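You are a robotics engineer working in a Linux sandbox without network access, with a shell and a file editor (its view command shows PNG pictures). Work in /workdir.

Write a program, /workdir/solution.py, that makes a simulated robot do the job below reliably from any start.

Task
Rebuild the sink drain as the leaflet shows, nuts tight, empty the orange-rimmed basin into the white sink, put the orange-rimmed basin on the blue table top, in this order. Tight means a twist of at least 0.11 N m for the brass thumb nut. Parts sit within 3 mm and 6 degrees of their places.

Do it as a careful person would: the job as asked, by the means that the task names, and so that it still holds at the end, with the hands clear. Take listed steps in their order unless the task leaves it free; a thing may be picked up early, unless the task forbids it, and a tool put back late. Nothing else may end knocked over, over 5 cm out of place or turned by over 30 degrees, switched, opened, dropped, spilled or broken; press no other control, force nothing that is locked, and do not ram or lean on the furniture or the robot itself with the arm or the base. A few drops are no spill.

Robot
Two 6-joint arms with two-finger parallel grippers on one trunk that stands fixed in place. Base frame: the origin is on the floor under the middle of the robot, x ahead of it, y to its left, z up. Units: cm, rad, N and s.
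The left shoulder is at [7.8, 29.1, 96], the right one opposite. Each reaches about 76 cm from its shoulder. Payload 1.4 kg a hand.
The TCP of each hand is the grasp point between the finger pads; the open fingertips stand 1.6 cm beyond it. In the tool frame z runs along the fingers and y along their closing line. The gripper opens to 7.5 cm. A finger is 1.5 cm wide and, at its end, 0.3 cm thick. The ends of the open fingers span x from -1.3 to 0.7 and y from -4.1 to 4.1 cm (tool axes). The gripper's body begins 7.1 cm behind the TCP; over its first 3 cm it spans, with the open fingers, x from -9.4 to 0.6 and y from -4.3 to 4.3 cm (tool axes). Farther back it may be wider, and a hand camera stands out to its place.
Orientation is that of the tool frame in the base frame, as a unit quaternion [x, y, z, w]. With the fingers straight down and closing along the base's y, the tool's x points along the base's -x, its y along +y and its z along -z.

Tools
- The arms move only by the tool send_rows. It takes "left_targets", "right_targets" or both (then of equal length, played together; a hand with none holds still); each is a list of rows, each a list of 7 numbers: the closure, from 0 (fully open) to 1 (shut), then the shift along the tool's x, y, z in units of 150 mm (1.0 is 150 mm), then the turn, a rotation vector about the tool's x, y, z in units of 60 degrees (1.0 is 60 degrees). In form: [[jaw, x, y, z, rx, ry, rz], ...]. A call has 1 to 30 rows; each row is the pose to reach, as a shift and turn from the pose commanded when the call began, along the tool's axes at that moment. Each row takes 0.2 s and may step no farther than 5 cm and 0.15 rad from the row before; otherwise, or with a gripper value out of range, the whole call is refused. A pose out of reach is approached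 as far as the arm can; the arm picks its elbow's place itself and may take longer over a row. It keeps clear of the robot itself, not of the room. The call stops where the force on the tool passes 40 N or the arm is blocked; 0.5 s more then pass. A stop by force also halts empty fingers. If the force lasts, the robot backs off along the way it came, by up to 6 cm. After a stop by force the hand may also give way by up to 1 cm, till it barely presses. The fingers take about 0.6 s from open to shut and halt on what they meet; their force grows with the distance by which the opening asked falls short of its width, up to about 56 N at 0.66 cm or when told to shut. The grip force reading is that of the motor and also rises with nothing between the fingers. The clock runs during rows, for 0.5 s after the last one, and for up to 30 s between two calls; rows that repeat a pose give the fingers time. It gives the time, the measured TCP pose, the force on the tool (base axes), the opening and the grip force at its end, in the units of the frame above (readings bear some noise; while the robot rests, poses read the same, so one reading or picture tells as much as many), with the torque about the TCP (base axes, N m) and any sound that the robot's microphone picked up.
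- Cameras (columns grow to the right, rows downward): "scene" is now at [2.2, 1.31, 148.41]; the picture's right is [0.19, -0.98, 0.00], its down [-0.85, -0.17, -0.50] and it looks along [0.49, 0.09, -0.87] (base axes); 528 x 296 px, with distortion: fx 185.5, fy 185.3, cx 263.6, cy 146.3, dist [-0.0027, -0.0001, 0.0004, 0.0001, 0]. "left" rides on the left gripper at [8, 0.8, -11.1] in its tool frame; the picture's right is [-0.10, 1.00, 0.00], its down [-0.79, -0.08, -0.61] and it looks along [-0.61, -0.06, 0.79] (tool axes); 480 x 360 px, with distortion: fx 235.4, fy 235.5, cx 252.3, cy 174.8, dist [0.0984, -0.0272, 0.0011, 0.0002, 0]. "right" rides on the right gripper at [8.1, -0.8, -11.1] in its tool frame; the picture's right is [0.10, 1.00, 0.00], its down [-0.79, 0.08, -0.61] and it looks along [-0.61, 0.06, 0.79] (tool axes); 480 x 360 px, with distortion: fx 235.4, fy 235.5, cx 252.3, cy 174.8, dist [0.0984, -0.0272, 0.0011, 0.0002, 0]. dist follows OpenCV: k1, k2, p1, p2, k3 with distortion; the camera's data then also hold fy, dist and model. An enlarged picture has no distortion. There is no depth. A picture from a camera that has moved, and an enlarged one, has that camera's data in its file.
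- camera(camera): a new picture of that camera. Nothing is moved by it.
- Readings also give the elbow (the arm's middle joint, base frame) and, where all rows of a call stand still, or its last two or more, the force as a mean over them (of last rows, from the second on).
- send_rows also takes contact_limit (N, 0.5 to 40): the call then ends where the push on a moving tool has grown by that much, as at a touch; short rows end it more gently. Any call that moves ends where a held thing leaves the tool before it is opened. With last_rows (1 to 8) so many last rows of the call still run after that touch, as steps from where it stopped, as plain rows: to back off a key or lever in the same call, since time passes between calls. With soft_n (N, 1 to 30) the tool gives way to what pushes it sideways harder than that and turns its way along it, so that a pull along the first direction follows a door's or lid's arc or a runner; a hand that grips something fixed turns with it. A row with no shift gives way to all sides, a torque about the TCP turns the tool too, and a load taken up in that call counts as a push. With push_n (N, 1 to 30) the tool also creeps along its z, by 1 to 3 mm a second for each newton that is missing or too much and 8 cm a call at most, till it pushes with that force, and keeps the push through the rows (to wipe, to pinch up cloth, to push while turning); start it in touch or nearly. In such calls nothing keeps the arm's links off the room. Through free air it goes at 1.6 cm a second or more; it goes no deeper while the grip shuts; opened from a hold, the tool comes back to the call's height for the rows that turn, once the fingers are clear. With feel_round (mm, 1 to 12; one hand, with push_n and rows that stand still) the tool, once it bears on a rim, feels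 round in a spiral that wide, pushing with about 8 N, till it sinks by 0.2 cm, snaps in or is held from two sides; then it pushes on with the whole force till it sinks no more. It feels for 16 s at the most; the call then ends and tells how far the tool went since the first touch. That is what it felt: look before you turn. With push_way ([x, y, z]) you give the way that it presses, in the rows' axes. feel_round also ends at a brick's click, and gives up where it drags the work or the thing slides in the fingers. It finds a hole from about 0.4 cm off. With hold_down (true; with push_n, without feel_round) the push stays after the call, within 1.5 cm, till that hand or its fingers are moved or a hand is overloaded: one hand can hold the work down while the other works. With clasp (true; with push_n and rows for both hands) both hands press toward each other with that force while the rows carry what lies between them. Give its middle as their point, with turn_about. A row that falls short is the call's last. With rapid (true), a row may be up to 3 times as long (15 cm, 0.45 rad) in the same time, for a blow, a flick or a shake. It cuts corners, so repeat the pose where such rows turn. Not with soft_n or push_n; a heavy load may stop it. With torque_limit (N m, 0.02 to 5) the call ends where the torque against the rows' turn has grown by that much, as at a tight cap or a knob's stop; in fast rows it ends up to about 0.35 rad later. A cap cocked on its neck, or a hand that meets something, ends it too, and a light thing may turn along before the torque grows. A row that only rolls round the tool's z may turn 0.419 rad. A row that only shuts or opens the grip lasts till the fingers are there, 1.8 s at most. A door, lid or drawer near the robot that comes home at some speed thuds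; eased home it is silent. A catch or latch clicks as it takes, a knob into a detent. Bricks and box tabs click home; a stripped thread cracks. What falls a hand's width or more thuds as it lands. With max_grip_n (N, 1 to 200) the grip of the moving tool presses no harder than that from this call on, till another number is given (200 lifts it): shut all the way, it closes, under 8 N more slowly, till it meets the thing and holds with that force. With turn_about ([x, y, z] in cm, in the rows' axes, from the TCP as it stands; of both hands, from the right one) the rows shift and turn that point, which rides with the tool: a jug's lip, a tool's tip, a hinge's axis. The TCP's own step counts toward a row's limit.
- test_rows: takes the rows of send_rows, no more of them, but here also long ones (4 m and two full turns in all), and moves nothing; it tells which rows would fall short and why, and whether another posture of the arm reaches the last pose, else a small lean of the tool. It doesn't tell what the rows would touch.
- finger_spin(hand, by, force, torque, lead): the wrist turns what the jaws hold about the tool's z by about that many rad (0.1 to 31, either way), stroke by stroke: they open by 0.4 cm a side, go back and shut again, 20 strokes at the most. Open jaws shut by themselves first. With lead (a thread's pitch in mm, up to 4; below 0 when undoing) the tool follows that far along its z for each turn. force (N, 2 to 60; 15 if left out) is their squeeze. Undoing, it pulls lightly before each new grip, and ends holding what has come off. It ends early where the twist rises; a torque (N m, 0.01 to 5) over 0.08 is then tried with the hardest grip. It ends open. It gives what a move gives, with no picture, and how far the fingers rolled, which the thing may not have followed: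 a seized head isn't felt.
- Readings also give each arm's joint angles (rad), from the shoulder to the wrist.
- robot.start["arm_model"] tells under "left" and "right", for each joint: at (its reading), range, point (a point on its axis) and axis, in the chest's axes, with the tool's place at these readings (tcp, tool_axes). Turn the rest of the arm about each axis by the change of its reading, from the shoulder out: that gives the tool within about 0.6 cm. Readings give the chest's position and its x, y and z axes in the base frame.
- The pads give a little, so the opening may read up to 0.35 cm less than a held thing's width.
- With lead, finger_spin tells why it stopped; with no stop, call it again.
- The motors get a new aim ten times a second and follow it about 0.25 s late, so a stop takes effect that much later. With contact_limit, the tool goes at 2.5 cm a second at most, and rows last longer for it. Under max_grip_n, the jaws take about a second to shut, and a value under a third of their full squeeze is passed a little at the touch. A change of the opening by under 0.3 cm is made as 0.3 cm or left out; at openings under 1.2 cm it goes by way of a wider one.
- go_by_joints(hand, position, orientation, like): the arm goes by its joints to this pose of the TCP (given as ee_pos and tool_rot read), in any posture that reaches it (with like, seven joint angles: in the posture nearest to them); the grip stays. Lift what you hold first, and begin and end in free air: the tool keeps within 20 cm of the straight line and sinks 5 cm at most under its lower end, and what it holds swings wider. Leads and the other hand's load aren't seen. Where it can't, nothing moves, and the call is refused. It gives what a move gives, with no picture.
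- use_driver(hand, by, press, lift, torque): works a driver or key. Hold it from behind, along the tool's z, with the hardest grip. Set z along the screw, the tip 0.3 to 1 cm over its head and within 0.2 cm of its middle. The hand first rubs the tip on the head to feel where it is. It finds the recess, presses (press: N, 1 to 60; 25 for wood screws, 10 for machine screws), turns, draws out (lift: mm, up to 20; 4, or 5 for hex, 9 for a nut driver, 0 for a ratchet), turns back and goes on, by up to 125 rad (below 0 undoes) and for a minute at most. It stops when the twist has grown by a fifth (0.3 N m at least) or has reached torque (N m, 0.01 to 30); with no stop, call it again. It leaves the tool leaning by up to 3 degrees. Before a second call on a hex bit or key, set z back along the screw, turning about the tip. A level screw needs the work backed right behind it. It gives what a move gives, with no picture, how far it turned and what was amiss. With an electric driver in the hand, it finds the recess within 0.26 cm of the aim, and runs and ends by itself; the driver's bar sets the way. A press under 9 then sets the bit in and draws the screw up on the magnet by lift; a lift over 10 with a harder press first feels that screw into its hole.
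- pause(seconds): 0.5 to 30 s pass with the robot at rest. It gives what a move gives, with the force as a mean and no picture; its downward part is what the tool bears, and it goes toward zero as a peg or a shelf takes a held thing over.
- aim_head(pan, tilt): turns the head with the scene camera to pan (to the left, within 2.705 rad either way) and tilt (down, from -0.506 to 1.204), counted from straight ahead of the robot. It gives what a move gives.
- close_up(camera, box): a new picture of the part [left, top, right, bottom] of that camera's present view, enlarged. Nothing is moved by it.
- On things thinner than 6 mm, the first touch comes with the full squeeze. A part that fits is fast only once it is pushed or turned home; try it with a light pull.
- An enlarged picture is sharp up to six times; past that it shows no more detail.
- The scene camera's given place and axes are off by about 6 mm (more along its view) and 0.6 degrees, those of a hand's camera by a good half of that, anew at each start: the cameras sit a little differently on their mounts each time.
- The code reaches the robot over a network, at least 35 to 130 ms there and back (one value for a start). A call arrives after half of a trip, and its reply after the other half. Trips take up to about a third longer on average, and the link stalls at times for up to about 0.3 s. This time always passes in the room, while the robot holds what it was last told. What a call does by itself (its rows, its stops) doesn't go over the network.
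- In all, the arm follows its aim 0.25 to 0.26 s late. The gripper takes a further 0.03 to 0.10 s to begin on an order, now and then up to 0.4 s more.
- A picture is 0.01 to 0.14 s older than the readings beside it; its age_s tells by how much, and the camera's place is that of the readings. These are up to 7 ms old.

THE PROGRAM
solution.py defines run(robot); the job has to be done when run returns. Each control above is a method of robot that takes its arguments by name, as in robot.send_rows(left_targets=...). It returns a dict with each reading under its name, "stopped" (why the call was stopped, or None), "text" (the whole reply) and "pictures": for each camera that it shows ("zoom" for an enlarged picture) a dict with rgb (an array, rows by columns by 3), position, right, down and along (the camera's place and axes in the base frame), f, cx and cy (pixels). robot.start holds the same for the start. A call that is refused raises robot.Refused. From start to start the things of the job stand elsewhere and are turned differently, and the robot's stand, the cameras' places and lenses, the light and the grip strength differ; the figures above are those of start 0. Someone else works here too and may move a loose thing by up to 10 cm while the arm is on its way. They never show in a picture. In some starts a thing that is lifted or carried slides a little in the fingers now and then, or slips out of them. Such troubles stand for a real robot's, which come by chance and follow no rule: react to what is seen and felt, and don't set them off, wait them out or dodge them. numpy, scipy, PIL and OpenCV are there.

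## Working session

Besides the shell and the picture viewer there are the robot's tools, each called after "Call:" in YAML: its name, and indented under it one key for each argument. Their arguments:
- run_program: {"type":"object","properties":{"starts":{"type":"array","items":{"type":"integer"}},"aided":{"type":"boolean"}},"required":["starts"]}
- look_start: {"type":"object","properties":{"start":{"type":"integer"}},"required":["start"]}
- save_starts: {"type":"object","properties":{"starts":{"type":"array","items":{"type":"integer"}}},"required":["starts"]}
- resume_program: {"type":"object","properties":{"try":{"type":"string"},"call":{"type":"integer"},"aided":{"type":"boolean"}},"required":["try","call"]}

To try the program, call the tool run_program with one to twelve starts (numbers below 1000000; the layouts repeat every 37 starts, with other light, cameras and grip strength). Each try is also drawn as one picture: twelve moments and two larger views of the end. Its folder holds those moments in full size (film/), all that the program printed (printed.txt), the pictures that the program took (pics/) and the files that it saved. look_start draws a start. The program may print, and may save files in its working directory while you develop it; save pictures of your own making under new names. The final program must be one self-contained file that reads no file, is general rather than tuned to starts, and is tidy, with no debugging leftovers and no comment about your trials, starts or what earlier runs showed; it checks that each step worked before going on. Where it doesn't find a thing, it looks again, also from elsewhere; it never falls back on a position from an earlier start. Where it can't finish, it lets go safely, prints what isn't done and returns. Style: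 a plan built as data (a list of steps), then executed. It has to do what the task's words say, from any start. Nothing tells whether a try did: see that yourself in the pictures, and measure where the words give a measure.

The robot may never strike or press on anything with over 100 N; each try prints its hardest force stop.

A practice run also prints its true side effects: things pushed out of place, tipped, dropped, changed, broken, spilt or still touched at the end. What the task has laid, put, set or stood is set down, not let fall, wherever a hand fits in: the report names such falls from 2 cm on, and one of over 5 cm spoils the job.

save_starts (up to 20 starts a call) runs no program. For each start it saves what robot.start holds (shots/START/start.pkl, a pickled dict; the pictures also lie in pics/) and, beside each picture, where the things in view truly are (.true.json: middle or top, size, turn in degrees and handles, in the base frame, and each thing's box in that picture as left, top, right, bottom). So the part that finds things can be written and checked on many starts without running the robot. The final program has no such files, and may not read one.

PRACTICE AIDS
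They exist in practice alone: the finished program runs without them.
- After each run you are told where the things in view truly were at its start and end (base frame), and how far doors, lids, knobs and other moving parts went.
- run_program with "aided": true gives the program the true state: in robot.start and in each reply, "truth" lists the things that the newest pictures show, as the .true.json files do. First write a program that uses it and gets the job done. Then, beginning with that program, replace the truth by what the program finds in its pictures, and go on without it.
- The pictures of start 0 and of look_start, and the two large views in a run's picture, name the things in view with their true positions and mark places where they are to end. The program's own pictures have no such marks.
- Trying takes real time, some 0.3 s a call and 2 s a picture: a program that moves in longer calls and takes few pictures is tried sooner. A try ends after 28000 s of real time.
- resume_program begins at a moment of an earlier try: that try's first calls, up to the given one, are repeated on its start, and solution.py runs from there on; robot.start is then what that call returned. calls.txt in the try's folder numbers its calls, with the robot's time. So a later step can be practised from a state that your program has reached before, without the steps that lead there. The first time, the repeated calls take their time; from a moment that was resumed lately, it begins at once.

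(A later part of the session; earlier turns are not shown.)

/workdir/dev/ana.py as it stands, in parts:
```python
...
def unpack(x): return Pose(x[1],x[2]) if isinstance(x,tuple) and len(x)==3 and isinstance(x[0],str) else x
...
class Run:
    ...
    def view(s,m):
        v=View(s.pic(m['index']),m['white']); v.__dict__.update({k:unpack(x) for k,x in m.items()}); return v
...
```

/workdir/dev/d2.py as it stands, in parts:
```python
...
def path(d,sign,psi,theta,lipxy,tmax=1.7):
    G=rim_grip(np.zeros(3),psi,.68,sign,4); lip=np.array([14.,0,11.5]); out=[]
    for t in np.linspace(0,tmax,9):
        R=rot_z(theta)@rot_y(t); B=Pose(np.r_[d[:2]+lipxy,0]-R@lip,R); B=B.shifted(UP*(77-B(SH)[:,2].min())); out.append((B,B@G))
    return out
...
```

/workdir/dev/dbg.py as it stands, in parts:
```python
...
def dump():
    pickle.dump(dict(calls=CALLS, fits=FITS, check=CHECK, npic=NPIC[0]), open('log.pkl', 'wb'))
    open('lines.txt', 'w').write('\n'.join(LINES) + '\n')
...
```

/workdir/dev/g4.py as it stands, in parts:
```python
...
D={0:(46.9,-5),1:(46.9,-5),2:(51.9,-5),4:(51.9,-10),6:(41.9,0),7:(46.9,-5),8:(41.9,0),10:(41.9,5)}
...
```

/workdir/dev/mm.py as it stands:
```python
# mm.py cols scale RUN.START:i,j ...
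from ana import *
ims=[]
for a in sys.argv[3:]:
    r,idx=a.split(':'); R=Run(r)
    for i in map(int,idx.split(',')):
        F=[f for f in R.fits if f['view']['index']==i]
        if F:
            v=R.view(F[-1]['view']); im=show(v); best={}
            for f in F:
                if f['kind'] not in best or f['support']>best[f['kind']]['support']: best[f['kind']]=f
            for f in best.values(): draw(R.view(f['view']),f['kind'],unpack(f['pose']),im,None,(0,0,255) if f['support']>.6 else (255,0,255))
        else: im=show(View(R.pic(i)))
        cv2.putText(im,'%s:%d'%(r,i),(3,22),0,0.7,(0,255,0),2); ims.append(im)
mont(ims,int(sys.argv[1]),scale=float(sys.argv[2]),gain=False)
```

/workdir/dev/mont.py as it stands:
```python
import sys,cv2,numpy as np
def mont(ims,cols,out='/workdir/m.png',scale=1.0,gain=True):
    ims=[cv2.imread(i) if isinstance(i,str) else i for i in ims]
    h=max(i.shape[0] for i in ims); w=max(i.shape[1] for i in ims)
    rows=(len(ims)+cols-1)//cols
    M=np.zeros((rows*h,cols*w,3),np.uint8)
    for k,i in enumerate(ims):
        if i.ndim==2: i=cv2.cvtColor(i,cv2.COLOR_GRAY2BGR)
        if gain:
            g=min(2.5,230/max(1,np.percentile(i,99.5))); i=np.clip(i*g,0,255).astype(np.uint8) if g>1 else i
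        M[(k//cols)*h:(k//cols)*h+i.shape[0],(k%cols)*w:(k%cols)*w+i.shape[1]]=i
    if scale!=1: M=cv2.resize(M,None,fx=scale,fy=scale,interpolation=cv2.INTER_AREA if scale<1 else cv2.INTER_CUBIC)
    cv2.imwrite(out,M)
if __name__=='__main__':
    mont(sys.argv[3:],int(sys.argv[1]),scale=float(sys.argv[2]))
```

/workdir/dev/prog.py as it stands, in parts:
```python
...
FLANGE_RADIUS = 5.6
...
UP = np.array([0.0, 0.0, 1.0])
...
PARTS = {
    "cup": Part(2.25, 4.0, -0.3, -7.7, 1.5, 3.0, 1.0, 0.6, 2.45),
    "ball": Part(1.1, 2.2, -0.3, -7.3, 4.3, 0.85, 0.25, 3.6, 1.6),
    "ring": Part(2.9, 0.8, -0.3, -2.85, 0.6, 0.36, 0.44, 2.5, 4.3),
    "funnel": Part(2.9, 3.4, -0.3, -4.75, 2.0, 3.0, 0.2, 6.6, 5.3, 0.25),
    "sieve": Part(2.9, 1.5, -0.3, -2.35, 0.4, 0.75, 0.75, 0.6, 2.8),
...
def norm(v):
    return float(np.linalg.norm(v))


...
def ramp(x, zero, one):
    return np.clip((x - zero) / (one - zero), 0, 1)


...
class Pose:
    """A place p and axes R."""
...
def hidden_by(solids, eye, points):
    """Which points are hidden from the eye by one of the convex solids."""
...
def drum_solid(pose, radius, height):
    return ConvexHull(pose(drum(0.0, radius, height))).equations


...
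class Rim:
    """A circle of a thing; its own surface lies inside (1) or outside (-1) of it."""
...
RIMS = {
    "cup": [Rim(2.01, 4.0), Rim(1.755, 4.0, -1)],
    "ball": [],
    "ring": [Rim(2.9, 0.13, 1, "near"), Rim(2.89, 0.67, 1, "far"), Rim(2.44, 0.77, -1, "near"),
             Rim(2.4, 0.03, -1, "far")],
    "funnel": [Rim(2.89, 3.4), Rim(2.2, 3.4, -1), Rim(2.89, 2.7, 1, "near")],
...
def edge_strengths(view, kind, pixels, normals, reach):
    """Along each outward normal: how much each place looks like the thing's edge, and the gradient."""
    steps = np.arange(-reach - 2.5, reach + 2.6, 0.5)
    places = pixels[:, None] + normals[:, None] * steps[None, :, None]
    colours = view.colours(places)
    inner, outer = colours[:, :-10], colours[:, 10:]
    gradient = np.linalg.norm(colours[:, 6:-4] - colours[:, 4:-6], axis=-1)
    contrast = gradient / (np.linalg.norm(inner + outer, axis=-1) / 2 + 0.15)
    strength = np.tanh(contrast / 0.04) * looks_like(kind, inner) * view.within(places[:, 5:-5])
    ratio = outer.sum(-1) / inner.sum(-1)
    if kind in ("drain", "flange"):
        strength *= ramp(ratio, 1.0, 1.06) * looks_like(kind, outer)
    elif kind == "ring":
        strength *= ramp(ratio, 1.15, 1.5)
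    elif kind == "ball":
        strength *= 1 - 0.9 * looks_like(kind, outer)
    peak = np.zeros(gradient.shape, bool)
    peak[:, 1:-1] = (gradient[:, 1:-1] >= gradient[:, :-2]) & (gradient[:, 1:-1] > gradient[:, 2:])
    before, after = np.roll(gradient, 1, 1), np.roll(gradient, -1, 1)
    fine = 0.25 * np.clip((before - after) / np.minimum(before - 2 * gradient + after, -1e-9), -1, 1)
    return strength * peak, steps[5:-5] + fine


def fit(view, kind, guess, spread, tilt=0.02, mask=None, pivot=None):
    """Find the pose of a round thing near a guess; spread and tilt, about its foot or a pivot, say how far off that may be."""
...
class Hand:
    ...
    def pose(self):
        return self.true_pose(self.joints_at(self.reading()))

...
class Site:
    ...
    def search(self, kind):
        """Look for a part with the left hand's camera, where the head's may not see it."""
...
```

View /workdir/m.png

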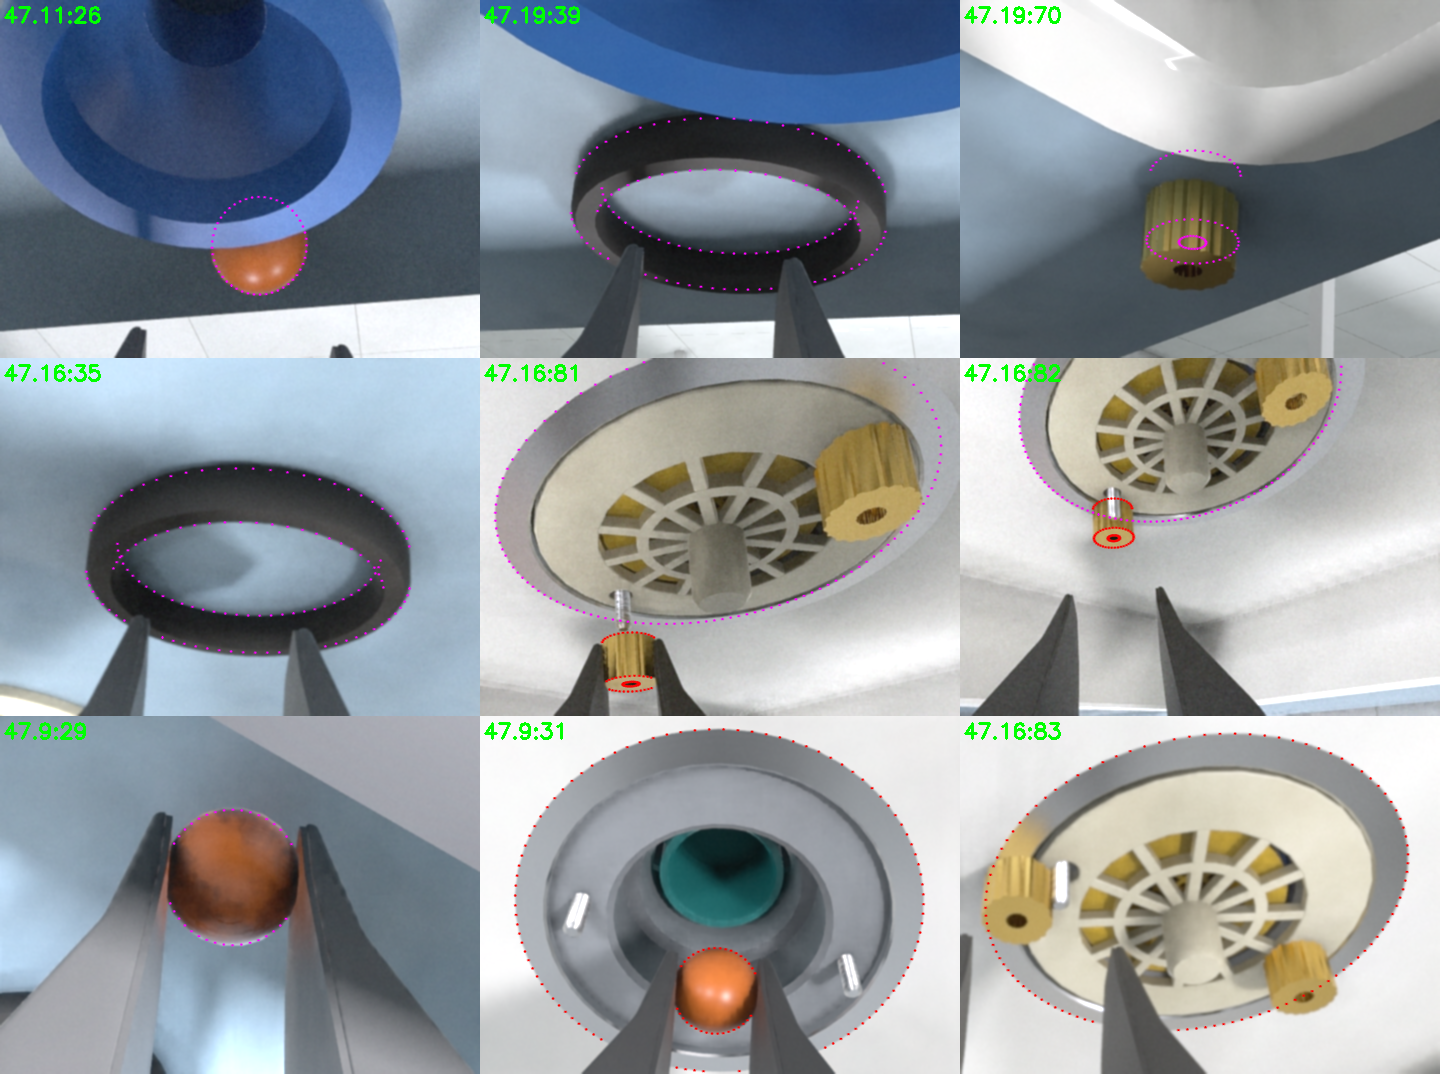

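```bash
cd /workdir/dev && cat > g15.py <<'EOF'
import re,glob,sys,json
import numpy as np
num=lambda s:np.array([float(x) for x in s.split()])
rows=[]
for d in sorted(glob.glob('/workdir/runs/04[1-9]_start*')+glob.glob('/workdir/runs/05*_start*')):
    try: L=[l for l in open(d+'/lines.txt')]
    except: continue
    s=int(d.split('start')[1])%37
    try: T=json.load(open('/workdir/shots/%d/pics/000_scene.true.json'%s))['things']
    except: continue
    top=[t for t in T if 'table' in t['name']][0]['top']; D=np.array([top[0]-11,top[1]])
    lean=None; last=None; sup=None
    for l in L:
        m=re.search(r'best_hand  (\w+) .* = \((\w) \(([-\d.]+) ([-\d.]+) ([-\d.]+)\)',l)
        if m: kind,hand,lean=m.group(1),m.group(2),float(m.group(5))
        m=re.search(r'> lower_in  (\w) \[(.*?)\]',l)
        if m: off=num(m.group(2))[:2]; first=True
        m=re.search(r'flange at .* sup ([\d.]+)',l)
        if m: sup=float(m.group(1))
        if 'creep' in l: last=l
        if ('> lower_to' in l or '> feel_in' in l) and first and last:
            first=False
            P=[num(x)[:2] for x in re.findall(r'%s2?\[(.*?)\]'%kind,last)]
            mm=re.search(r'miss \[(.*?)\]',last)
            if P:
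                e=min((p+num(mm.group(1))[:2]-D-off for p in P),key=np.linalg.norm)
                rows.append((kind,hand,lean,np.linalg.norm(e),sup,d[-11:],np.hypot(D[0]-6,D[1]-(30 if hand=='L' else -30))))
for lo,hi in ((-1,0.1),(0.1,0.32),(0.32,0.42),(0.42,0.52),(0.52,0.62),(0.62,1)):
    for k in ('nut','grate','other'):
        e=[r[3] for r in rows if lo<=r[2]<hi and (r[0]==k or k=='other' and r[0] not in('nut','grate','ball'))]
        if e: print(lo,hi,k,len(e),'med %.2f max %.2f'%(np.median(e),max(e)))
for r in rows:
    if r[3]>0.25: print(r)
EOF
python3 g15.py
```

```text
-1 0.1 nut 1 med 0.15 max 0.15
-1 0.1 other 2 med 0.04 max 0.07
0.1 0.32 nut 1 med 0.13 max 0.13
0.1 0.32 grate 5 med 0.08 max 0.15
0.1 0.32 other 2 med 0.16 max 0.19
0.32 0.42 nut 23 med 0.11 max 0.39
0.32 0.42 grate 21 med 0.16 max 0.33
0.32 0.42 other 22 med 0.11 max 0.16
0.42 0.52 nut 2 med 0.13 max 0.19
0.42 0.52 grate 5 med 0.08 max 0.09
0.52 0.62 nut 1 med 0.64 max 0.64
0.52 0.62 grate 3 med 0.14 max 0.26
0.52 0.62 other 3 med 0.15 max 0.23
0.62 1 nut 3 med 0.15 max 0.42
0.62 1 other 1 med 0.33 max 0.33
('nut', 'L', 0.55, np.float64(0.6407027391856549), 0.69, '/041_start5', np.float64(57.20847839262988))
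('nut', 'L', 0.4, np.float64(0.38832975677895254), 0.6, '/041_start7', np.float64(53.83131059151356))
('grate', 'L', 0.35, np.float64(0.2647640458974753), 0.71, '/043_start8', np.float64(46.78471972770597))
('grate', 'L', 0.35, np.float64(0.31016124838541637), 0.59, '/043_start8', np.float64(46.78471972770597))
('grate', 'L', 0.35, np.float64(0.33136083051561793), 0.6, '/043_start8', np.float64(46.78471972770597))
('grate', 'L', 0.55, np.float64(0.2594224354214555), 0.67, '/044_start4', np.float64(60.88357742445823))
('ball', 'L', -0.15, np.float64(0.3106444913401821), 1.0, '047_start11', np.float64(53.747651111467185))
('ring', 'L', 0.65, np.float64(0.3280243893371381), 0.55, '047_start16', np.float64(60.88357742445823))
('nut', 'L', 0.65, np.float64(0.4205948168962634), 0.58, '047_start16', np.float64(60.88357742445823))
```

```bash
cd /workdir/dev && cat > g16.py <<'EOF'
# collect drain sightings with a held part, and where the drain must be by the truth
from ana import *
import re
num=lambda s:np.array([float(x) for x in s.split()])
cases=[]
for d in sorted(glob.glob('/workdir/runs/04[1-7]_start*')):
    if not os.path.exists(d+'/lines.txt'): continue
    name='%d.%s'%(int(os.path.basename(d)[:3]),d.split('start')[1]); s=int(d.split('start')[1])%37
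    T=json.load(open('/workdir/shots/%d/pics/000_scene.true.json'%s))['things']
    top=[t for t in T if 'table' in t['name']][0]['top']; D=np.array([top[0]-11,top[1],67.])
    R=Run(name); fl={f['view']['index']:f for f in R.fits if f['kind']=='flange'}
    for l in open(d+'/lines.txt'):
        m=re.search(r'sight_held True p(\d+) moved \[.*?\] held \[(.*?)\] ax.*? yaw \S+ (\w+?)\[',l)
        if not m or int(m.group(1)) not in fl: continue
        kind=m.group(3); est=num(m.group(2)); P=[num(x) for x in re.findall(r'%s2?\[(.*?)\]'%kind,l)]
        true=min(P,key=lambda p:norm(p-est-[0,0,1]))-UP*PARTS[kind].height/2
        f=fl[int(m.group(1))]
        cases.append((name,kind,f['view'],unpack(f['guess']),est,est-(true-D),unpack(f['pose']),f['support']))
pickle.dump(cases,open('cases16.pkl','wb')); print(len(cases))
for k in PARTS:
    E=np.array([c[6].p-c[5] for c in cases if c[1]==k]); h=np.hypot(*E[:,:2].T)
    print(k,len(E),'med %.2f 90%% %.2f max %.2f'%(np.median(h),np.percentile(h,90),h.max()),'z',np.median(E[:,2]).round(2),E[:,2].std().round(2))
print([(c[0],c[2]['index'],c[1],round(norm((c[6].p-c[5])[:2]),2),round(c[7],2)) for c in cases if norm((c[6].p-c[5])[:2])>0.27])
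EOF
python3 g16.py
```

```text
666
cup 46 med 0.10 90% 0.18 max 0.26 z -0.05 0.09
ball 44 med 0.08 90% 0.18 max 0.27 z -0.15 0.07
ring 38 med 0.11 90% 0.20 max 0.36 z -0.2 0.08
funnel 36 med 0.12 90% 0.20 max 0.23 z -0.19 0.07
sieve 38 med 0.10 90% 0.15 max 0.18 z -0.17 0.05
grate 262 med 0.12 90% 0.19 max 0.32 z -0.22 0.09
nut 202 med 0.10 90% 0.17 max 0.60 z -0.2 0.1
[('41.4', 78, 'nut', 0.28, 0.64), ('41.5', 74, 'nut', 0.28, 0.44), ('41.5', 75, 'nut', 0.6, 0.69), ('41.5', 76, 'nut', 0.32, 0.51), ('41.5', 77, 'nut', 0.3, 0.47), ('43.8', 90, 'grate', 0.32, 0.59), ('43.8', 92, 'grate', 0.3, 0.6), ('47.11', 35, 'ball', 0.27, 1.0), ('47.16', 41, 'ring', 0.36, 0.55), ('47.16', 80, 'nut', 0.47, 0.57), ('47.16', 81, 'nut', 0.37, 0.58)]
```

```bash
cd /workdir/dev && cat > g17.py <<'EOF'
from ana import *
import prog
cases=pickle.load(open('cases16.pkl','rb'))
sel=[c for c in cases if c[7]<0.72][::1]
import random; random.seed(1); sel=sel[:70]+random.sample([c for c in cases if c[7]>=0.72],50)
runs={}; V=[]
for c in sel:
    if c[0] not in runs: runs={c[0]:Run(c[0])}
    V.append(runs[c[0]].view(c[2]))
def trial(name,f):
    E=[]
    for c,v in zip(sel,V):
        kind=c[1]; solids=[drum_solid(Pose(c[4]),PARTS[kind].radius+0.1,PARTS[kind].height*(kind!='grate')+0.4)]
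        r=f(v,c[3],lambda p:~hidden_by(solids,v.camera.p,p),kind); E.append(np.r_[r.pose.p-c[5],r.support])
    E=np.array(E); h=np.hypot(*E[:,:2].T); lo=np.array([c[7]<0.72 for c in sel])
    print(name,'| low: med %.2f 90%% %.2f max %.2f sup %.2f min %.2f'%(np.median(h[lo]),np.percentile(h[lo],90),h[lo].max(),np.median(E[lo,3]),E[lo,3].min()),'| rest: med %.2f 90%% %.2f max %.2f'%(np.median(h[~lo]),np.percentile(h[~lo],90),h[~lo].max()),'z %.2f'%np.median(E[:,2]),[(c[0],c[2]['index'],round(x,2)) for c,x in zip(sel,h) if x>0.3],flush=True)
    return E
if __name__=='__main__':
    print(len(sel),sum(c[7]<0.72 for c in cases))
    trial('A',lambda v,g,m,k:fit(v,'flange',g,0.3,0.01,m))
    trial('A tilt .02',lambda v,g,m,k:fit(v,'flange',g,0.3,0.02,m))
    RIMS['flange']=[Rim(FLANGE_RADIUS,0.0),Rim(4.82,-0.08)]
    trial('B',lambda v,g,m,k:fit(v,'flange',g,0.3,0.01,m))
    RIMS['flange']=[Rim(FLANGE_RADIUS,0.0),Rim(4.82,-0.08,1,'far')]
    trial('B far',lambda v,g,m,k:fit(v,'flange',g,0.3,0.01,m))
EOF
time python3 g17.py; python3 mm.py 3 1.0 41.5:74,75 43.8:90 47.16:41,80 41.4:78
```

```text
120 189
A | low: med 0.13 90% 0.25 max 0.60 sup 0.64 min 0.42 | rest: med 0.10 90% 0.18 max 0.23 z -0.19 [('41.5', 75, np.float64(0.6)), ('41.5', 76, np.float64(0.32)), ('41.5', 77, np.float64(0.31)), ('43.8', 90, np.float64(0.32))]
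A tilt .02 | low: med 0.13 90% 0.43 max 0.70 sup 0.65 min 0.44 | rest: med 0.10 90% 0.18 max 0.23 z -0.19 [('41.5', 74, np.float64(0.63)), ('41.5', 75, np.float64(0.54)), ('41.5', 76, np.float64(0.65)), ('41.5', 77, np.float64(0.41)), ('41.7', 77, np.float64(0.49)), ('41.7', 78, np.float64(0.31)), ('41.7', 86, np.float64(0.66)), ('41.7', 87, np.float64(0.43)), ('43.1', 95, np.float64(0.5)), ('43.2', 98, np.float64(0.7)), ('43.8', 90, np.float64(0.32))]
B | low: med 0.12 90% 0.22 max 0.28 sup 0.69 min 0.38 | rest: med 0.11 90% 0.18 max 0.24 z -0.19 []
B far | low: med 0.12 90% 0.20 max 0.28 sup 0.69 min 0.40 | rest: med 0.10 90% 0.18 max 0.22 z -0.21 []
real	0m13.760s
user	0m14.276s
sys	0m0.928s
```

View /workdir/m.png

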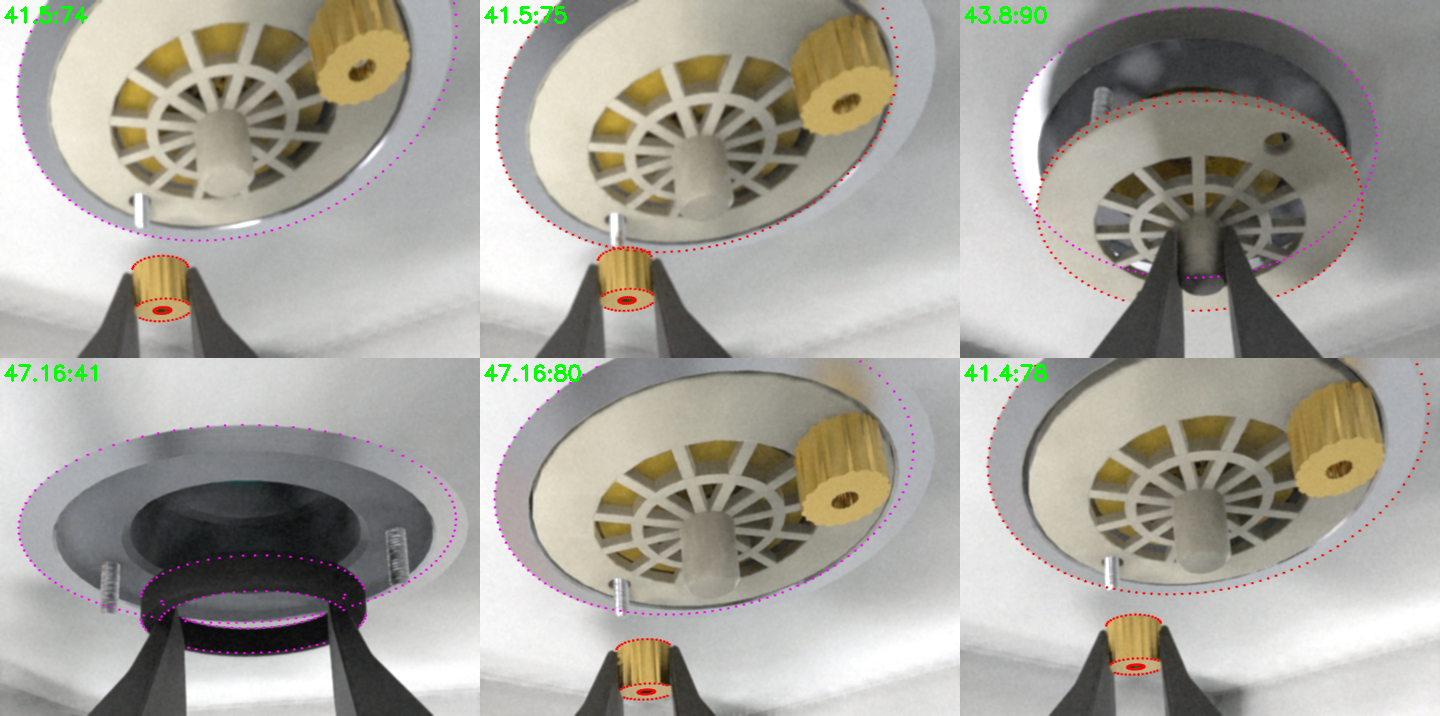

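```bash
cd /workdir/dev && sed -i 's/sel=sel\[:70\]+random.sample(\[c for c in cases if c\[7\]>=0.72\],50)/sel=sel+random.sample([c for c in cases if c[7]>=0.72],80)/' g17.py && cat > g18.py <<'EOF'
from g17 import *
import inspect
src=inspect.getsource(prog.edge_strengths)
def variant(floor):
    exec(src.replace('ramp(ratio, 1.0, 1.06) *','np.maximum(ramp(ratio, 1.0, 1.06), %f) *'%floor),prog.__dict__)
F=lambda v,g,m,k:fit(v,'flange',g,0.3,0.01,m)
trial('A',F)
for name,rims in (('B',[Rim(FLANGE_RADIUS,0.0),Rim(4.82,-0.08)]),('Bfar',[Rim(FLANGE_RADIUS,0.0),Rim(4.82,-0.08,1,'far')]),('Bfar0',[Rim(FLANGE_RADIUS,0.0),Rim(4.82,0.0,1,'far')])):
    RIMS['flange']=rims
    for fl in (0,0.5):
        variant(fl); trial('%s %.1f'%(name,fl),F)
EOF
time python3 g18.py
```

```text
A | low: med 0.12 90% 0.20 max 0.60 sup 0.66 min 0.42 | rest: med 0.10 90% 0.18 max 0.23 z -0.20 [('41.5', 75, np.float64(0.6)), ('41.5', 76, np.float64(0.32)), ('41.5', 77, np.float64(0.31)), ('43.8', 90, np.float64(0.32)), ('47.16', 41, np.float64(0.36)), ('47.16', 80, np.float64(0.47)), ('47.16', 81, np.float64(0.37))]
B 0.0 | low: med 0.13 90% 0.21 max 0.28 sup 0.69 min 0.38 | rest: med 0.10 90% 0.19 max 0.24 z -0.18 []
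B 0.5 | low: med 0.12 90% 0.20 max 0.31 sup 0.88 min 0.55 | rest: med 0.10 90% 0.18 max 0.22 z -0.20 [('43.8', 90, np.float64(0.31))]
Bfar 0.0 | low: med 0.12 90% 0.20 max 0.28 sup 0.69 min 0.40 | rest: med 0.10 90% 0.18 max 0.22 z -0.21 []
Bfar 0.5 | low: med 0.12 90% 0.19 max 0.31 sup 0.90 min 0.56 | rest: med 0.11 90% 0.18 max 0.22 z -0.21 [('43.8', 90, np.float64(0.31))]
Bfar0 0.0 | low: med 0.12 90% 0.20 max 0.29 sup 0.65 min 0.49 | rest: med 0.10 90% 0.19 max 0.23 z -0.22 []
Bfar0 0.5 | low: med 0.12 90% 0.19 max 0.31 sup 0.80 min 0.60 | rest: med 0.10 90% 0.18 max 0.23 z -0.21 [('43.8', 90, np.float64(0.31))]
real	0m51.334s
user	0m53.675s
sys	0m2.145s
```

```bash
cd /workdir && ls runs/047_start3; grep -rIl -i "spil" runs --include=*.txt --include=*.json | head -20; cat dev/src/f_basin.py
```

```text
calls.txt
film
film.png
lines.txt
log.pkl
pics
printed.txt
solution.py


# ------------------------------------------------------------------ the basin

BASIN_SHAPE = np.vstack([circle(BASIN_RADIUS, 10.2, 24), circle(14.5, BASIN_HEIGHT, 24), circle(12.2, 5.0, 24), circle(10.7, 0, 24)])
LIP = np.array([14.0, 0.0, 11.5])
BASIN_WEIGHT, USUAL_WATER = 2.5, 4.2        # N
RIM_DEPTH = 5.8
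CARRY_Z = 79.0
POUR_Z = 70.0
BRINK, DRY_TILT, FULL_TILT = 0.7, 1.36, 1.55        # no water runs yet; the last has run; the tilt that is aimed for
POUR_RATE = 0.1                             # rad/s; faster, the stream is wider than the drain
BEHIND = 3.0                                # how far the stream is thrown from the lip

# the grip's angle from the lip, the lip's direction, and how far past the drain the lip is before the tilt begins
POURS = [(grip, direction, ahead) for grip in np.radians([-150, -142, -135, -127])
         for direction in np.radians(np.arange(-97.5, -40, 7.5)) for ahead in (10.0, 4.0)]


def rim_grip(depth=RIM_DEPTH):
    """The tool's pose astride the rim on the basin's x axis, slanting in under its skirt."""
    along = np.array([-np.sin(0.65), 0.0, -np.cos(0.65)])
    closing = np.array([np.cos(0.65), 0.0, -np.sin(0.65)])
    R = np.c_[np.cross(closing, along), closing, along] @ rot_y(-0.36)
    return Pose(np.array([14.2, 0.0, 10.85]) + depth * along, R) @ Pose(-TIP)


def sags(hand, q, basin, water):
    """How far the joints give under the basin at a pose: for its own weight, and for so much water."""
    points, axes, _ = chain(hand.side, q)
    downhill = -basin.R[2, :2] / max(np.sin(basin.tilt), 1e-6)
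    pool = np.r_[downhill * np.interp(basin.tilt, (0, 0.2, 0.4, 1.3), (0, 4.2, 6.1, 10.5)), min(3.3, 0.8 + 3 * basin.tilt)]
    levers = basin([5.5 * UP, pool])[:, None] - hand.errors[6:9] - points
    moments = 0.01 * (levers[..., 0] * axes[:, 1] - levers[..., 1] * axes[:, 0])
    return moments * JOINT_GIVE * [[BASIN_WEIGHT], [water * ramp(basin.tilt, 1.45, 0.95)]]


def basin_margin(site, hand, basin, held):
    """Above 0 where the arm can hold the basin at a pose, and both keep clear of everything."""
    tool = basin @ held.inverse()
    q = hand.joints_for(tool)
    if joint_room(q) < 0:
        return -1.0
    joints = chain(hand.side, q)[0]
    arm = np.vstack([np.linspace(joints[k], joints[k + 1], 6) for k in (1, 2, 3)] + [wrist_points(hand.side, q)])
    shape, body = basin(BASIN_SHAPE), tool(BODY_POINTS)
    command = q - sags(hand, q, basin, USUAL_WATER).sum(0)

    def off_other_arm(points):
        return level_distance(points, arm_root(-hand.side)).min() - 6.5

    clear = min(site.off_tap(np.vstack([shape, body])) - 1.5, site.off_tap(arm) - 5.0, site.before_leaflet(shape).min(),
                off_other_arm(shape), off_other_arm(body) - 1.0, off_other_arm(arm) - 5.0,
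                (np.abs(shape) - CHEST).max(1).min(), shape[:, 0].min() - 12.0, body_clearance(tool),
                body_clearance(forward(hand.side, command)),
                body[:, 2].min() - RIM_Z - 1.5, arm[:, 2].min() - RIM_Z - 6.0,
                np.linalg.norm(shape[:, None] - arm, axis=-1).min() - 5.0)
    return min(joint_room(q), joint_room(command), clear / 15)


def tilted(site, pour, tilt):
    """The basin's pose, its x axis through the grip, that sends the stream into the drain."""
    grip, direction, ahead = pour
    R = rot_z(direction)
    lip = site.drain + R[:, 0] * np.interp(tilt, (0, BRINK, 1.3, FULL_TILT), (ahead, -BEHIND, -BEHIND, -1.0))
    basin = Pose(lip - R @ rot_y(tilt) @ LIP, R @ rot_y(tilt) @ rot_z(grip))
    points = basin(BASIN_SHAPE)
    least = np.maximum(max(POUR_Z, CARRY_Z - 13 * tilt), RIM_Z + 2.5 - 2.0 * np.maximum(0, site.in_sink(points) - 2.0))
    return basin.shifted(UP * (least - points[:, 2]).max())


def between(first, last):
    """Even steps from one pose of the basin to another."""
    return first.steps_to(last, 5.0, 0.25)


def least_margin(site, hand, poses, floor=0.0):
    least, held = 1.0, rim_grip().inverse()
    for pose in poses:
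        least = min(least, basin_margin(site, hand, pose, held))
        if least <= floor:
            break
    return least


def plan_pour(site, hand, foot, tabs):
    """Where to grip the basin and how to tilt it, with the widest margins: the grip's direction and the pour."""
    pours = [(least_margin(site, hand, (tilted(site, pour, tilt) for tilt in (FULL_TILT, 0.0, BRINK, 1.27, 0.98, 0.35))), pour)
             for pour in POURS]
    best = (0.0, None)
    for margin, pour in sorted(pours, key=lambda choice: -choice[0]):
        if margin <= best[0]:
            break
        over_sink = tilted(site, pour, 0.0)
        for yaw in np.arange(-np.pi, np.pi, 0.1):
            place = Pose(foot, rot_z(yaw))
            if abs(wrap(yaw - tabs, np.pi)) > 0.6 and hand.room(place @ rim_grip(-4.0)) > 0.05:
                lifted = place.shifted(UP * (CARRY_Z - TABLE_Z))
                merit = (min(margin, least_margin(site, hand, [place, lifted] + between(lifted, over_sink), best[0]))
                         - 0.01 * abs(wrap(yaw - over_sink.yaw)))
                best = (merit, (yaw, pour)) if merit > best[0] else best
    if best[1] is None:
        raise Trouble("the arm cannot pour from where the basin stands")
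    return best[1]


def basin_in(site, view):
    """The foot of the basin that a picture shows on the table, or None."""
    places = grid(site.drain[:2] - (45, 85), site.drain[:2] + (50, 10), TABLE_Z, 0.5)
    foot, score = best_patch(places, patch_scores(view, "basin", places))
    if score < 0.3:
        return None
    found = fit(view, "basin", fit(view, "basin", Pose(foot), 0.8, 0.02).pose, 0.4, 0.02)
    return found.pose.p if found.good() and found.pose.tilt < 0.1 and abs(found.pose.p[2] - TABLE_Z) < 3.5 else None


def find_basin(site):
    for reach in (0, 15):
        view = site.head_view(site.drain[0] + np.array([-25 - reach, 28 + reach]),
                              site.drain[1] + np.array([-68, -15 + reach]), [TABLE_Z, TABLE_Z + BASIN_HEIGHT])
        foot = basin_in(site, view)
        if foot is not None:
            return np.r_[foot[:2], TABLE_Z]
    raise Trouble("the basin was not found")


def grip_basin(site):
    """Shut the right hand on the basin's rim.  Gives the pour that this grip was chosen for."""
    hand = site.hands["right"]
    foot = find_basin(site)
    hand.ask_gap(5.0)
    site.go_to_see(hand, foot + BASIN_HEIGHT * UP, 0.0, 0.8, 36.0)
    view = hand.look()
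    foot = basin_in(site, view)
    if foot is None:
        raise Trouble("the basin is not where it was seen")
    yaw, pour = plan_pour(site, hand, foot, find_tabs(view, foot))
    place = Pose(foot, rot_z(yaw))
    site.travel(hand, place @ rim_grip(-4.0))
    hand.creep(place @ rim_grip(-3.0))
    found = fit(hand.look(), "basin", place, 0.5, 0.01)
    if not found.good(0.5, 0.1) or norm(found.pose.p - place.p) > 2.5:
        raise Trouble("the basin is not where it was seen")
    place = Pose(found.pose.p, place.R)
    for depth in (-1.5, 0.5, 2.5, 4.3, RIM_DEPTH):
        miss = hand.creep(place @ rim_grip(depth))
    site.basin_way, hand.held = [place], hand.pose().inverse() @ place
    hand.set_gap(0.0, rows=3, max_grip_n=200)
    if norm(miss) > 0.8 or not 1.5 < hand.gap < 3.4:
        raise Trouble("the fingers missed the basin's rim")
    hand.load = "basin"
    return pour


def under_load(site, hand, basin, share=1.0):
    """The command with which the arm, bearing a share of the basin's weight, has it at a pose."""
    q = hand.joints_for(basin @ hand.held.inverse())
    if q is None:
        raise Trouble("the basin is out of the arm's reach")
    return forward(hand.side, q - share * sags(hand, q, basin, site.water).sum(0))


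def carry(site, poses, shares=1.0):
    """Take the basin through poses, one in each row.  True if the arm was not stopped."""
    hand = site.hands["right"]
    done = hand.send([under_load(site, hand, *step) for step in zip(poses, np.broadcast_to(shares, len(poses)))])
    if done:
        hand.goal = poses[-1] @ hand.held.inverse()
    else:
        hand.command = hand.aim = under_load(site, hand, hand.goal @ hand.held)
    return done


def carry_to(site, pose, speed=8.0):
    """Take the basin to a pose on a straight line, in short calls, between which the grip is checked."""
    hand = site.hands["right"]
    for _ in range(3):
        poses = (hand.goal @ hand.held).steps_to(pose, 0.2 * speed, 0.01 * speed)
        if all(hand.holds() and carry(site, poses[first:first + 8]) for first in range(0, len(poses), 8)):
            return
    raise Trouble("the arm was stopped with the basin" if hand.holds() else "the basin slipped out of the fingers")


def weigh(site, hand):
    """Tell from how far the joints give how much water the basin holds."""
    q = hand.joints_at(hand.reading())
    own, each_newton = sags(hand, q, hand.pose() @ hand.held, 1.0)
    site.water = max(0.0, float((q - inverse(hand.side, hand.command) - own) @ each_newton / (each_newton @ each_newton)))


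def sight_basin_held(hand):
    """See by its far rim how the basin has swung in the fingers, and take that into account."""
    view = hand.look()
    pivot = view.tool(-UP)
    found = fit(view, "basin", view.tool @ hand.held, 0.1, (0.03, 0.1),
                lambda points: np.linalg.norm(points - pivot, axis=1) > 19, pivot)
    if found.good(0.3, 0.1):
        hand.held = view.tool.inverse() @ found.pose
    if hand.gap < 1.5 or norm(hand.held.axis - rim_grip().inverse().axis) > 0.25:
        raise Trouble("the basin slid in the fingers")


def pour_out(site, pour):
    """Lift the gripped basin, bring it over the sink, and tilt it evenly till it is empty."""
    hand, place = site.hands["right"], site.basin_way[0]
    carry(site, [place] * 5, np.linspace(0.2, 1.0, 5))
    for height in (2.5, CARRY_Z - TABLE_Z):
        carry_to(site, place.shifted(UP * height), 3.0)
        weigh(site, hand)
        sight_basin_held(hand)
    site.basin_way.append(place.shifted(UP * (CARRY_Z - TABLE_Z)))
    for tilt in (0.0, BRINK / 2, BRINK):
        carry_to(site, tilted(site, pour, tilt))
        site.basin_way.append(tilted(site, pour, tilt))
        sight_basin_held(hand)
    tilts = np.r_[np.arange(BRINK + 0.1, DRY_TILT, 0.2 * POUR_RATE), np.linspace(DRY_TILT, FULL_TILT, 3)]
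    whole = carry(site, [tilted(site, pour, tilt) for tilt in tilts])
    site.link.call("pause", seconds=3.0)
    reached = (hand.pose() @ hand.held).tilt
    site.basin_way += [tilted(site, pour, tilt) for tilt in (1.0, 1.28) if tilt < reached]
    sight_basin_held(hand)
    if not whole or (hand.pose() @ hand.held).tilt < DRY_TILT:
        raise Trouble("the basin was not tilted far enough")
    site.water = 0.0


def set_basin_down(site):
    """Take the basin back the way it came, set it down, and draw the fingers off its rim."""
    hand = site.hands["right"]
    if not site.basin_way:
        return
    if hand.holds():
        while len(site.basin_way) > 1:
            carry_to(site, site.basin_way[-1])
            site.basin_way.pop()
        carry_to(site, site.basin_way[0].shifted(UP * 0.3), 3.0)
        carry(site, site.basin_way * 5, np.linspace(1.0, 0.0, 5))
    hand.load, site.basin_way = None, []
    hand.set_gap(5.0, rows=3)
    hand.move(hand.goal @ rim_grip().inverse() @ rim_grip(-4.0), 5.0)


def empty_basin(site):
    for tries_left in (3, 2, 1, 0):
        try:
            return pour_out(site, grip_basin(site))
        except Trouble:
            if not tries_left:
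                raise
            set_basin_down(site)


def put_basin_down(site):
    """Set the basin down where it stood, and check that it stands there."""
    set_basin_down(site)
    foot = find_basin(site)
    if abs(foot[1] - site.drain[1]) > TABLE_SIDE - 5 or site.in_sink(foot) > -8:
        raise Trouble("the basin does not stand on the table top")
```

```bash
cd /workdir/dev && cat pud.py; grep -v "fit#" ../runs/047_start3/lines.txt | sed -n '/empty the basin/,$p' | grep -E "plan_pour|carry|sight_basin" | cut -c1-220 | sed -n '1,40p'; python3 pud.py 47
```

```text
import sys, glob
from PIL import Image, ImageDraw, ImageOps
ds=[d for a in sys.argv[1:] for d in sorted(glob.glob('/workdir/runs/%s*'%a), key=lambda d:int(d.split('start')[1]))]
W=Image.new('RGB',(1600,400*((len(ds)+3)//4)))
for k,d in enumerate(ds):
    a=Image.open(sorted(glob.glob(d+'/pics/*zoom.png'))[-1]).convert('RGB'); w,h=a.size
    m=int(min(w,h)*.5); c=a.crop((w//2-m,h//2-m,w//2+m,h//2+m)).resize((400,400),Image.LANCZOS)
    c=ImageOps.autocontrast(c,cutoff=2).point(lambda v:int(255*(v/255)**2)); ImageDraw.Draw(c).text((5,5),d.split('/')[-1],fill='red'); W.paste(c,(k%4*400,k//4*400))
W.save('/workdir/m.png')
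[414 905s p81] < plan_pour  R [ 44.63 -35.33  74.13] -1.18 = (2.56 (-2.62 -0.92 4.00))  basin[ 44.4 -35.7  79.8] y111.0 t0
[424 921s p82] carry True n5 miss [-0.07  0.11 -0.18] 0.018 lag 5.3 F [ 0. -0. -4.] gap 1.85 w 4.2 held [ 44.44 -35.88  74.68] ax[-0.9 -0.3] basin[ 44.1 -36.7  81.3] y106.0 t7
[425 923s p82] carry True n5 miss [-0.17  0.1  -0.22] 0.022 lag 5.4 F [-1.  0. -7.] gap 1.85 w 4.2 held [ 44.59 -35.85  77.26] ax[-1.2 -0.4] basin[ 44.2 -36.7  83.8] y106.0 t7
[426 923s p83] sight_basin_held sup 0.57 seen 0.21 swing [-0.   5.2  0.1] tilt 6.5 basin[ 44.2 -36.7  83.8] y106.0 t7
[427 924s p83] carry True n4 miss [0.37 0.13 0.37] 0.006 lag 5.6 F [ 0.  1. -7.] gap 1.85 w 3.5 held [ 43.87 -35.88  78.93] ax[ 0.3 -0.1] basin[ 43.6 -36.5  84.2] y107.0 t0
[428 924s p84] sight_basin_held sup 0.55 seen 0.21 swing [-0.1  5.2  0.1] tilt 0.3 basin[ 43.6 -36.5  84.2] y107.0 t0
[429 927s p84] carry True n8 miss [0.27 0.04 0.35] 0.009 lag 4.0 F [-2. -1. -7.] gap 1.85 w 3.4 held [ 43.14 -22.95  78.85] ax[ 0.1 -0.5] basin[ 43.  -23.9  84.2] y110.0 t1
[430 929s p84] carry True n8 miss [ 0.09 -0.26  0.07] 0.022 lag 3.3 F [-0.  0. -6.] gap 1.85 w 3.4 held [42.44 -9.82 79.01] ax[-0.1 -1.3] basin[ 42.5 -10.9  84.3] y112.0 t1
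[431 931s p84] carry True n8 miss [ 0.22 -0.24  0.13] 0.018 lag 3.6 F [-1. -5. -6.] gap 1.85 w 3.4 held [41.32  2.82 78.78] ax[ 0.6 -0.9] basin[41.8  1.8 84. ] y115.0 t0
[432 933s p84] carry True n7 miss [0.2  0.14 0.11] 0.010 lag 4.1 F [-1. -7. -7.] gap 1.85 w 3.4 held [40.59 13.53 78.8 ] ax[ 0.3 -0.5] basin[41.2 12.6 83.9] y117.0 t1
[433 933s p85] sight_basin_held sup 0.52 seen 0.21 swing [-0.   5.1  0.1] tilt 0.6 basin[41.2 12.6 83.9] y117.0 t1
[434 935s p85] carry True n5 miss [ 0.48 -0.14  0.62] 0.013 lag 4.7 F [ 0.  7. -5.] gap 1.85 w 3.4 held [36.22 19.05 78.  ] ax[ 12.6 -15.9] basin[37.9 16.7 82.5] y117.0 t19
[435 935s p86] sight_basin_held sup 0.47 seen 0.22 swing [-0.2  5.   0.1] tilt 20.9 basin[37.9 16.7 82.5] y117.0 t19
[436 937s p86] carry True n5 miss [ 0.49 -0.11  0.49] 0.013 lag 5.2 F [ 3.  7. -6.] gap 1.85 w 3.4 held [33.42 22.58 82.3 ] ax[ 23.1 -29.2] basin[36.1 18.9 85.6] y114.0 t39
[437 937s p87] sight_basin_held sup 0.59 seen 0.21 swing [0.8 6.3 0.1] tilt 39.0 basin[36.1 18.9 85.6] y114.0 t39
[439 944s p87] carry True n32 miss [ 0.16  0.23 -0.29] 0.009 lag 1.4 F [-1.  0. -2.] gap 1.82 w 3.4 held [39.08 15.58 86.46] ax[ 34.8 -45.5] basin[42.9 10.5 85.7] y45.0 t88
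[441 948s p88] sight_basin_held sup 0.60 seen 0.21 swing [0.8 6.4 0.1] tilt 88.3 basin[42.8 10.5 85.7] y45.0 t88
[442 950s p88] carry True n4 miss [0.26 0.2  0.31] 0.008 lag 2.5 F [-3. -3. -4.] gap 1.82 w 0.0 held [35.6  19.81 86.5 ] ax[ 33.8 -43.3] basin[39.4 14.9 87.1] y95.0 t73
[443 951s p88] carry True n4 miss [ 0.14  0.24 -0.11] 0.007 lag 2.2 F [-2. -2. -3.] gap 1.82 w 0.0 held [34.5  21.56 85.75] ax[ 29.3 -38.4] basin[38.  17.  87.9] y110.0 t57
[444 953s p88] carry True n4 miss [ 0.15  0.13 -0.18] 0.009 lag 1.9 F [-2. -6. -5.] gap 1.82 w 0.0 held [33.95 22.4  83.08] ax[ 22.3 -29.7] basin[36.8 18.8 86.5] y114.0 t40
[445 954s p88] carry True n5 miss [ 0.15  0.05 -0.21] 0.011 lag 1.5 F [-2. -6. -2.] gap 1.82 w 0.0 held [36.72 18.84 78.97] ax[ 11.6 -16.1] basin[38.5 16.5 83.5] y116.0 t20
[446 956s p88] carry True n5 miss [-0.04 -0.08 -0.31] 0.013 lag 1.2 F [ 1.  4. -1.] gap 1.82 w 0.0 held [40.87 13.74 79.28] ax[-0.1 -0.7] basin[41.4 12.9 84.2] y117.0 t1
[447 958s p88] carry True n8 miss [0.12 0.03 0.27] 0.012 lag 1.6 F [ 1.  3. -3.] gap 1.82 w 0.0 held [41.66  0.77 78.95] ax[-0.6  0.1] basin[41.8  0.1 84. ] y114.0 t1
[448 960s p88] carry True n8 miss [0.02 0.03 0.1 ] 0.011 lag 1.3 F [ 0.  2. -2.] gap 1.82 w 0.0 held [ 42.62 -11.99  79.19] ax[-0.4  0.3] basin[ 42.6 -12.7  84.4] y112.0 t1
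[449 962s p88] carry True n8 miss [-0.17  0.03 -0.01] 0.013 lag 1.4 F [ 1.  0. -1.] gap 1.82 w 0.0 held [ 43.75 -24.66  79.41] ax[-0.7 -0.1] basin[ 43.6 -25.3  84.6] y109.0 t1
[450 964s p88] carry True n7 miss [0.01 0.22 0.11] 0.010 lag 2.0 F [ 2.  1. -3.] gap 1.82 w 0.0 held [ 44.32 -36.03  79.35] ax[-0.5  0.2] basin[ 44.  -36.5  84.5] y106.0 t1
[451 967s p88] carry True n8 miss [-0.08  0.03 -0.13] 0.010 lag 1.8 F [ 0. -0. -0.] gap 1.82 w 0.0 held [ 44.47 -35.76  74.91] ax[-0.6  0.1] basin[ 44.1 -36.5  80.2] y106.0 t1
[452 968s p88] carry True n5 miss [-0.11  0.14 -0.1 ] 0.015 lag 0.4 F [-0.  2.  4.] gap 1.82 w 0.0 held [ 44.51 -35.9   74.64] ax[-0.7  0.5] basin[ 44.2 -36.5  80. ] y107.0 t1Traceback (most recent call last):
    fh = fp.fileno()
         ^^^^^^^^^
AttributeError: '_idat' object has no attribute 'fileno'

During handling of the above exception, another exception occurred:

Traceback (most recent call last):
  File "/workdir/dev/pud.py", line 9, in <module>
    W.save('/workdir/m.png')
    ~~~~~~^^^^^^^^^^^^^^^^^^
ValueError: cannot write empty image
```

View /workdir/m.png

```bash
cd /workdir/dev && python3 pud.py 047
```

```text
(no output)
```

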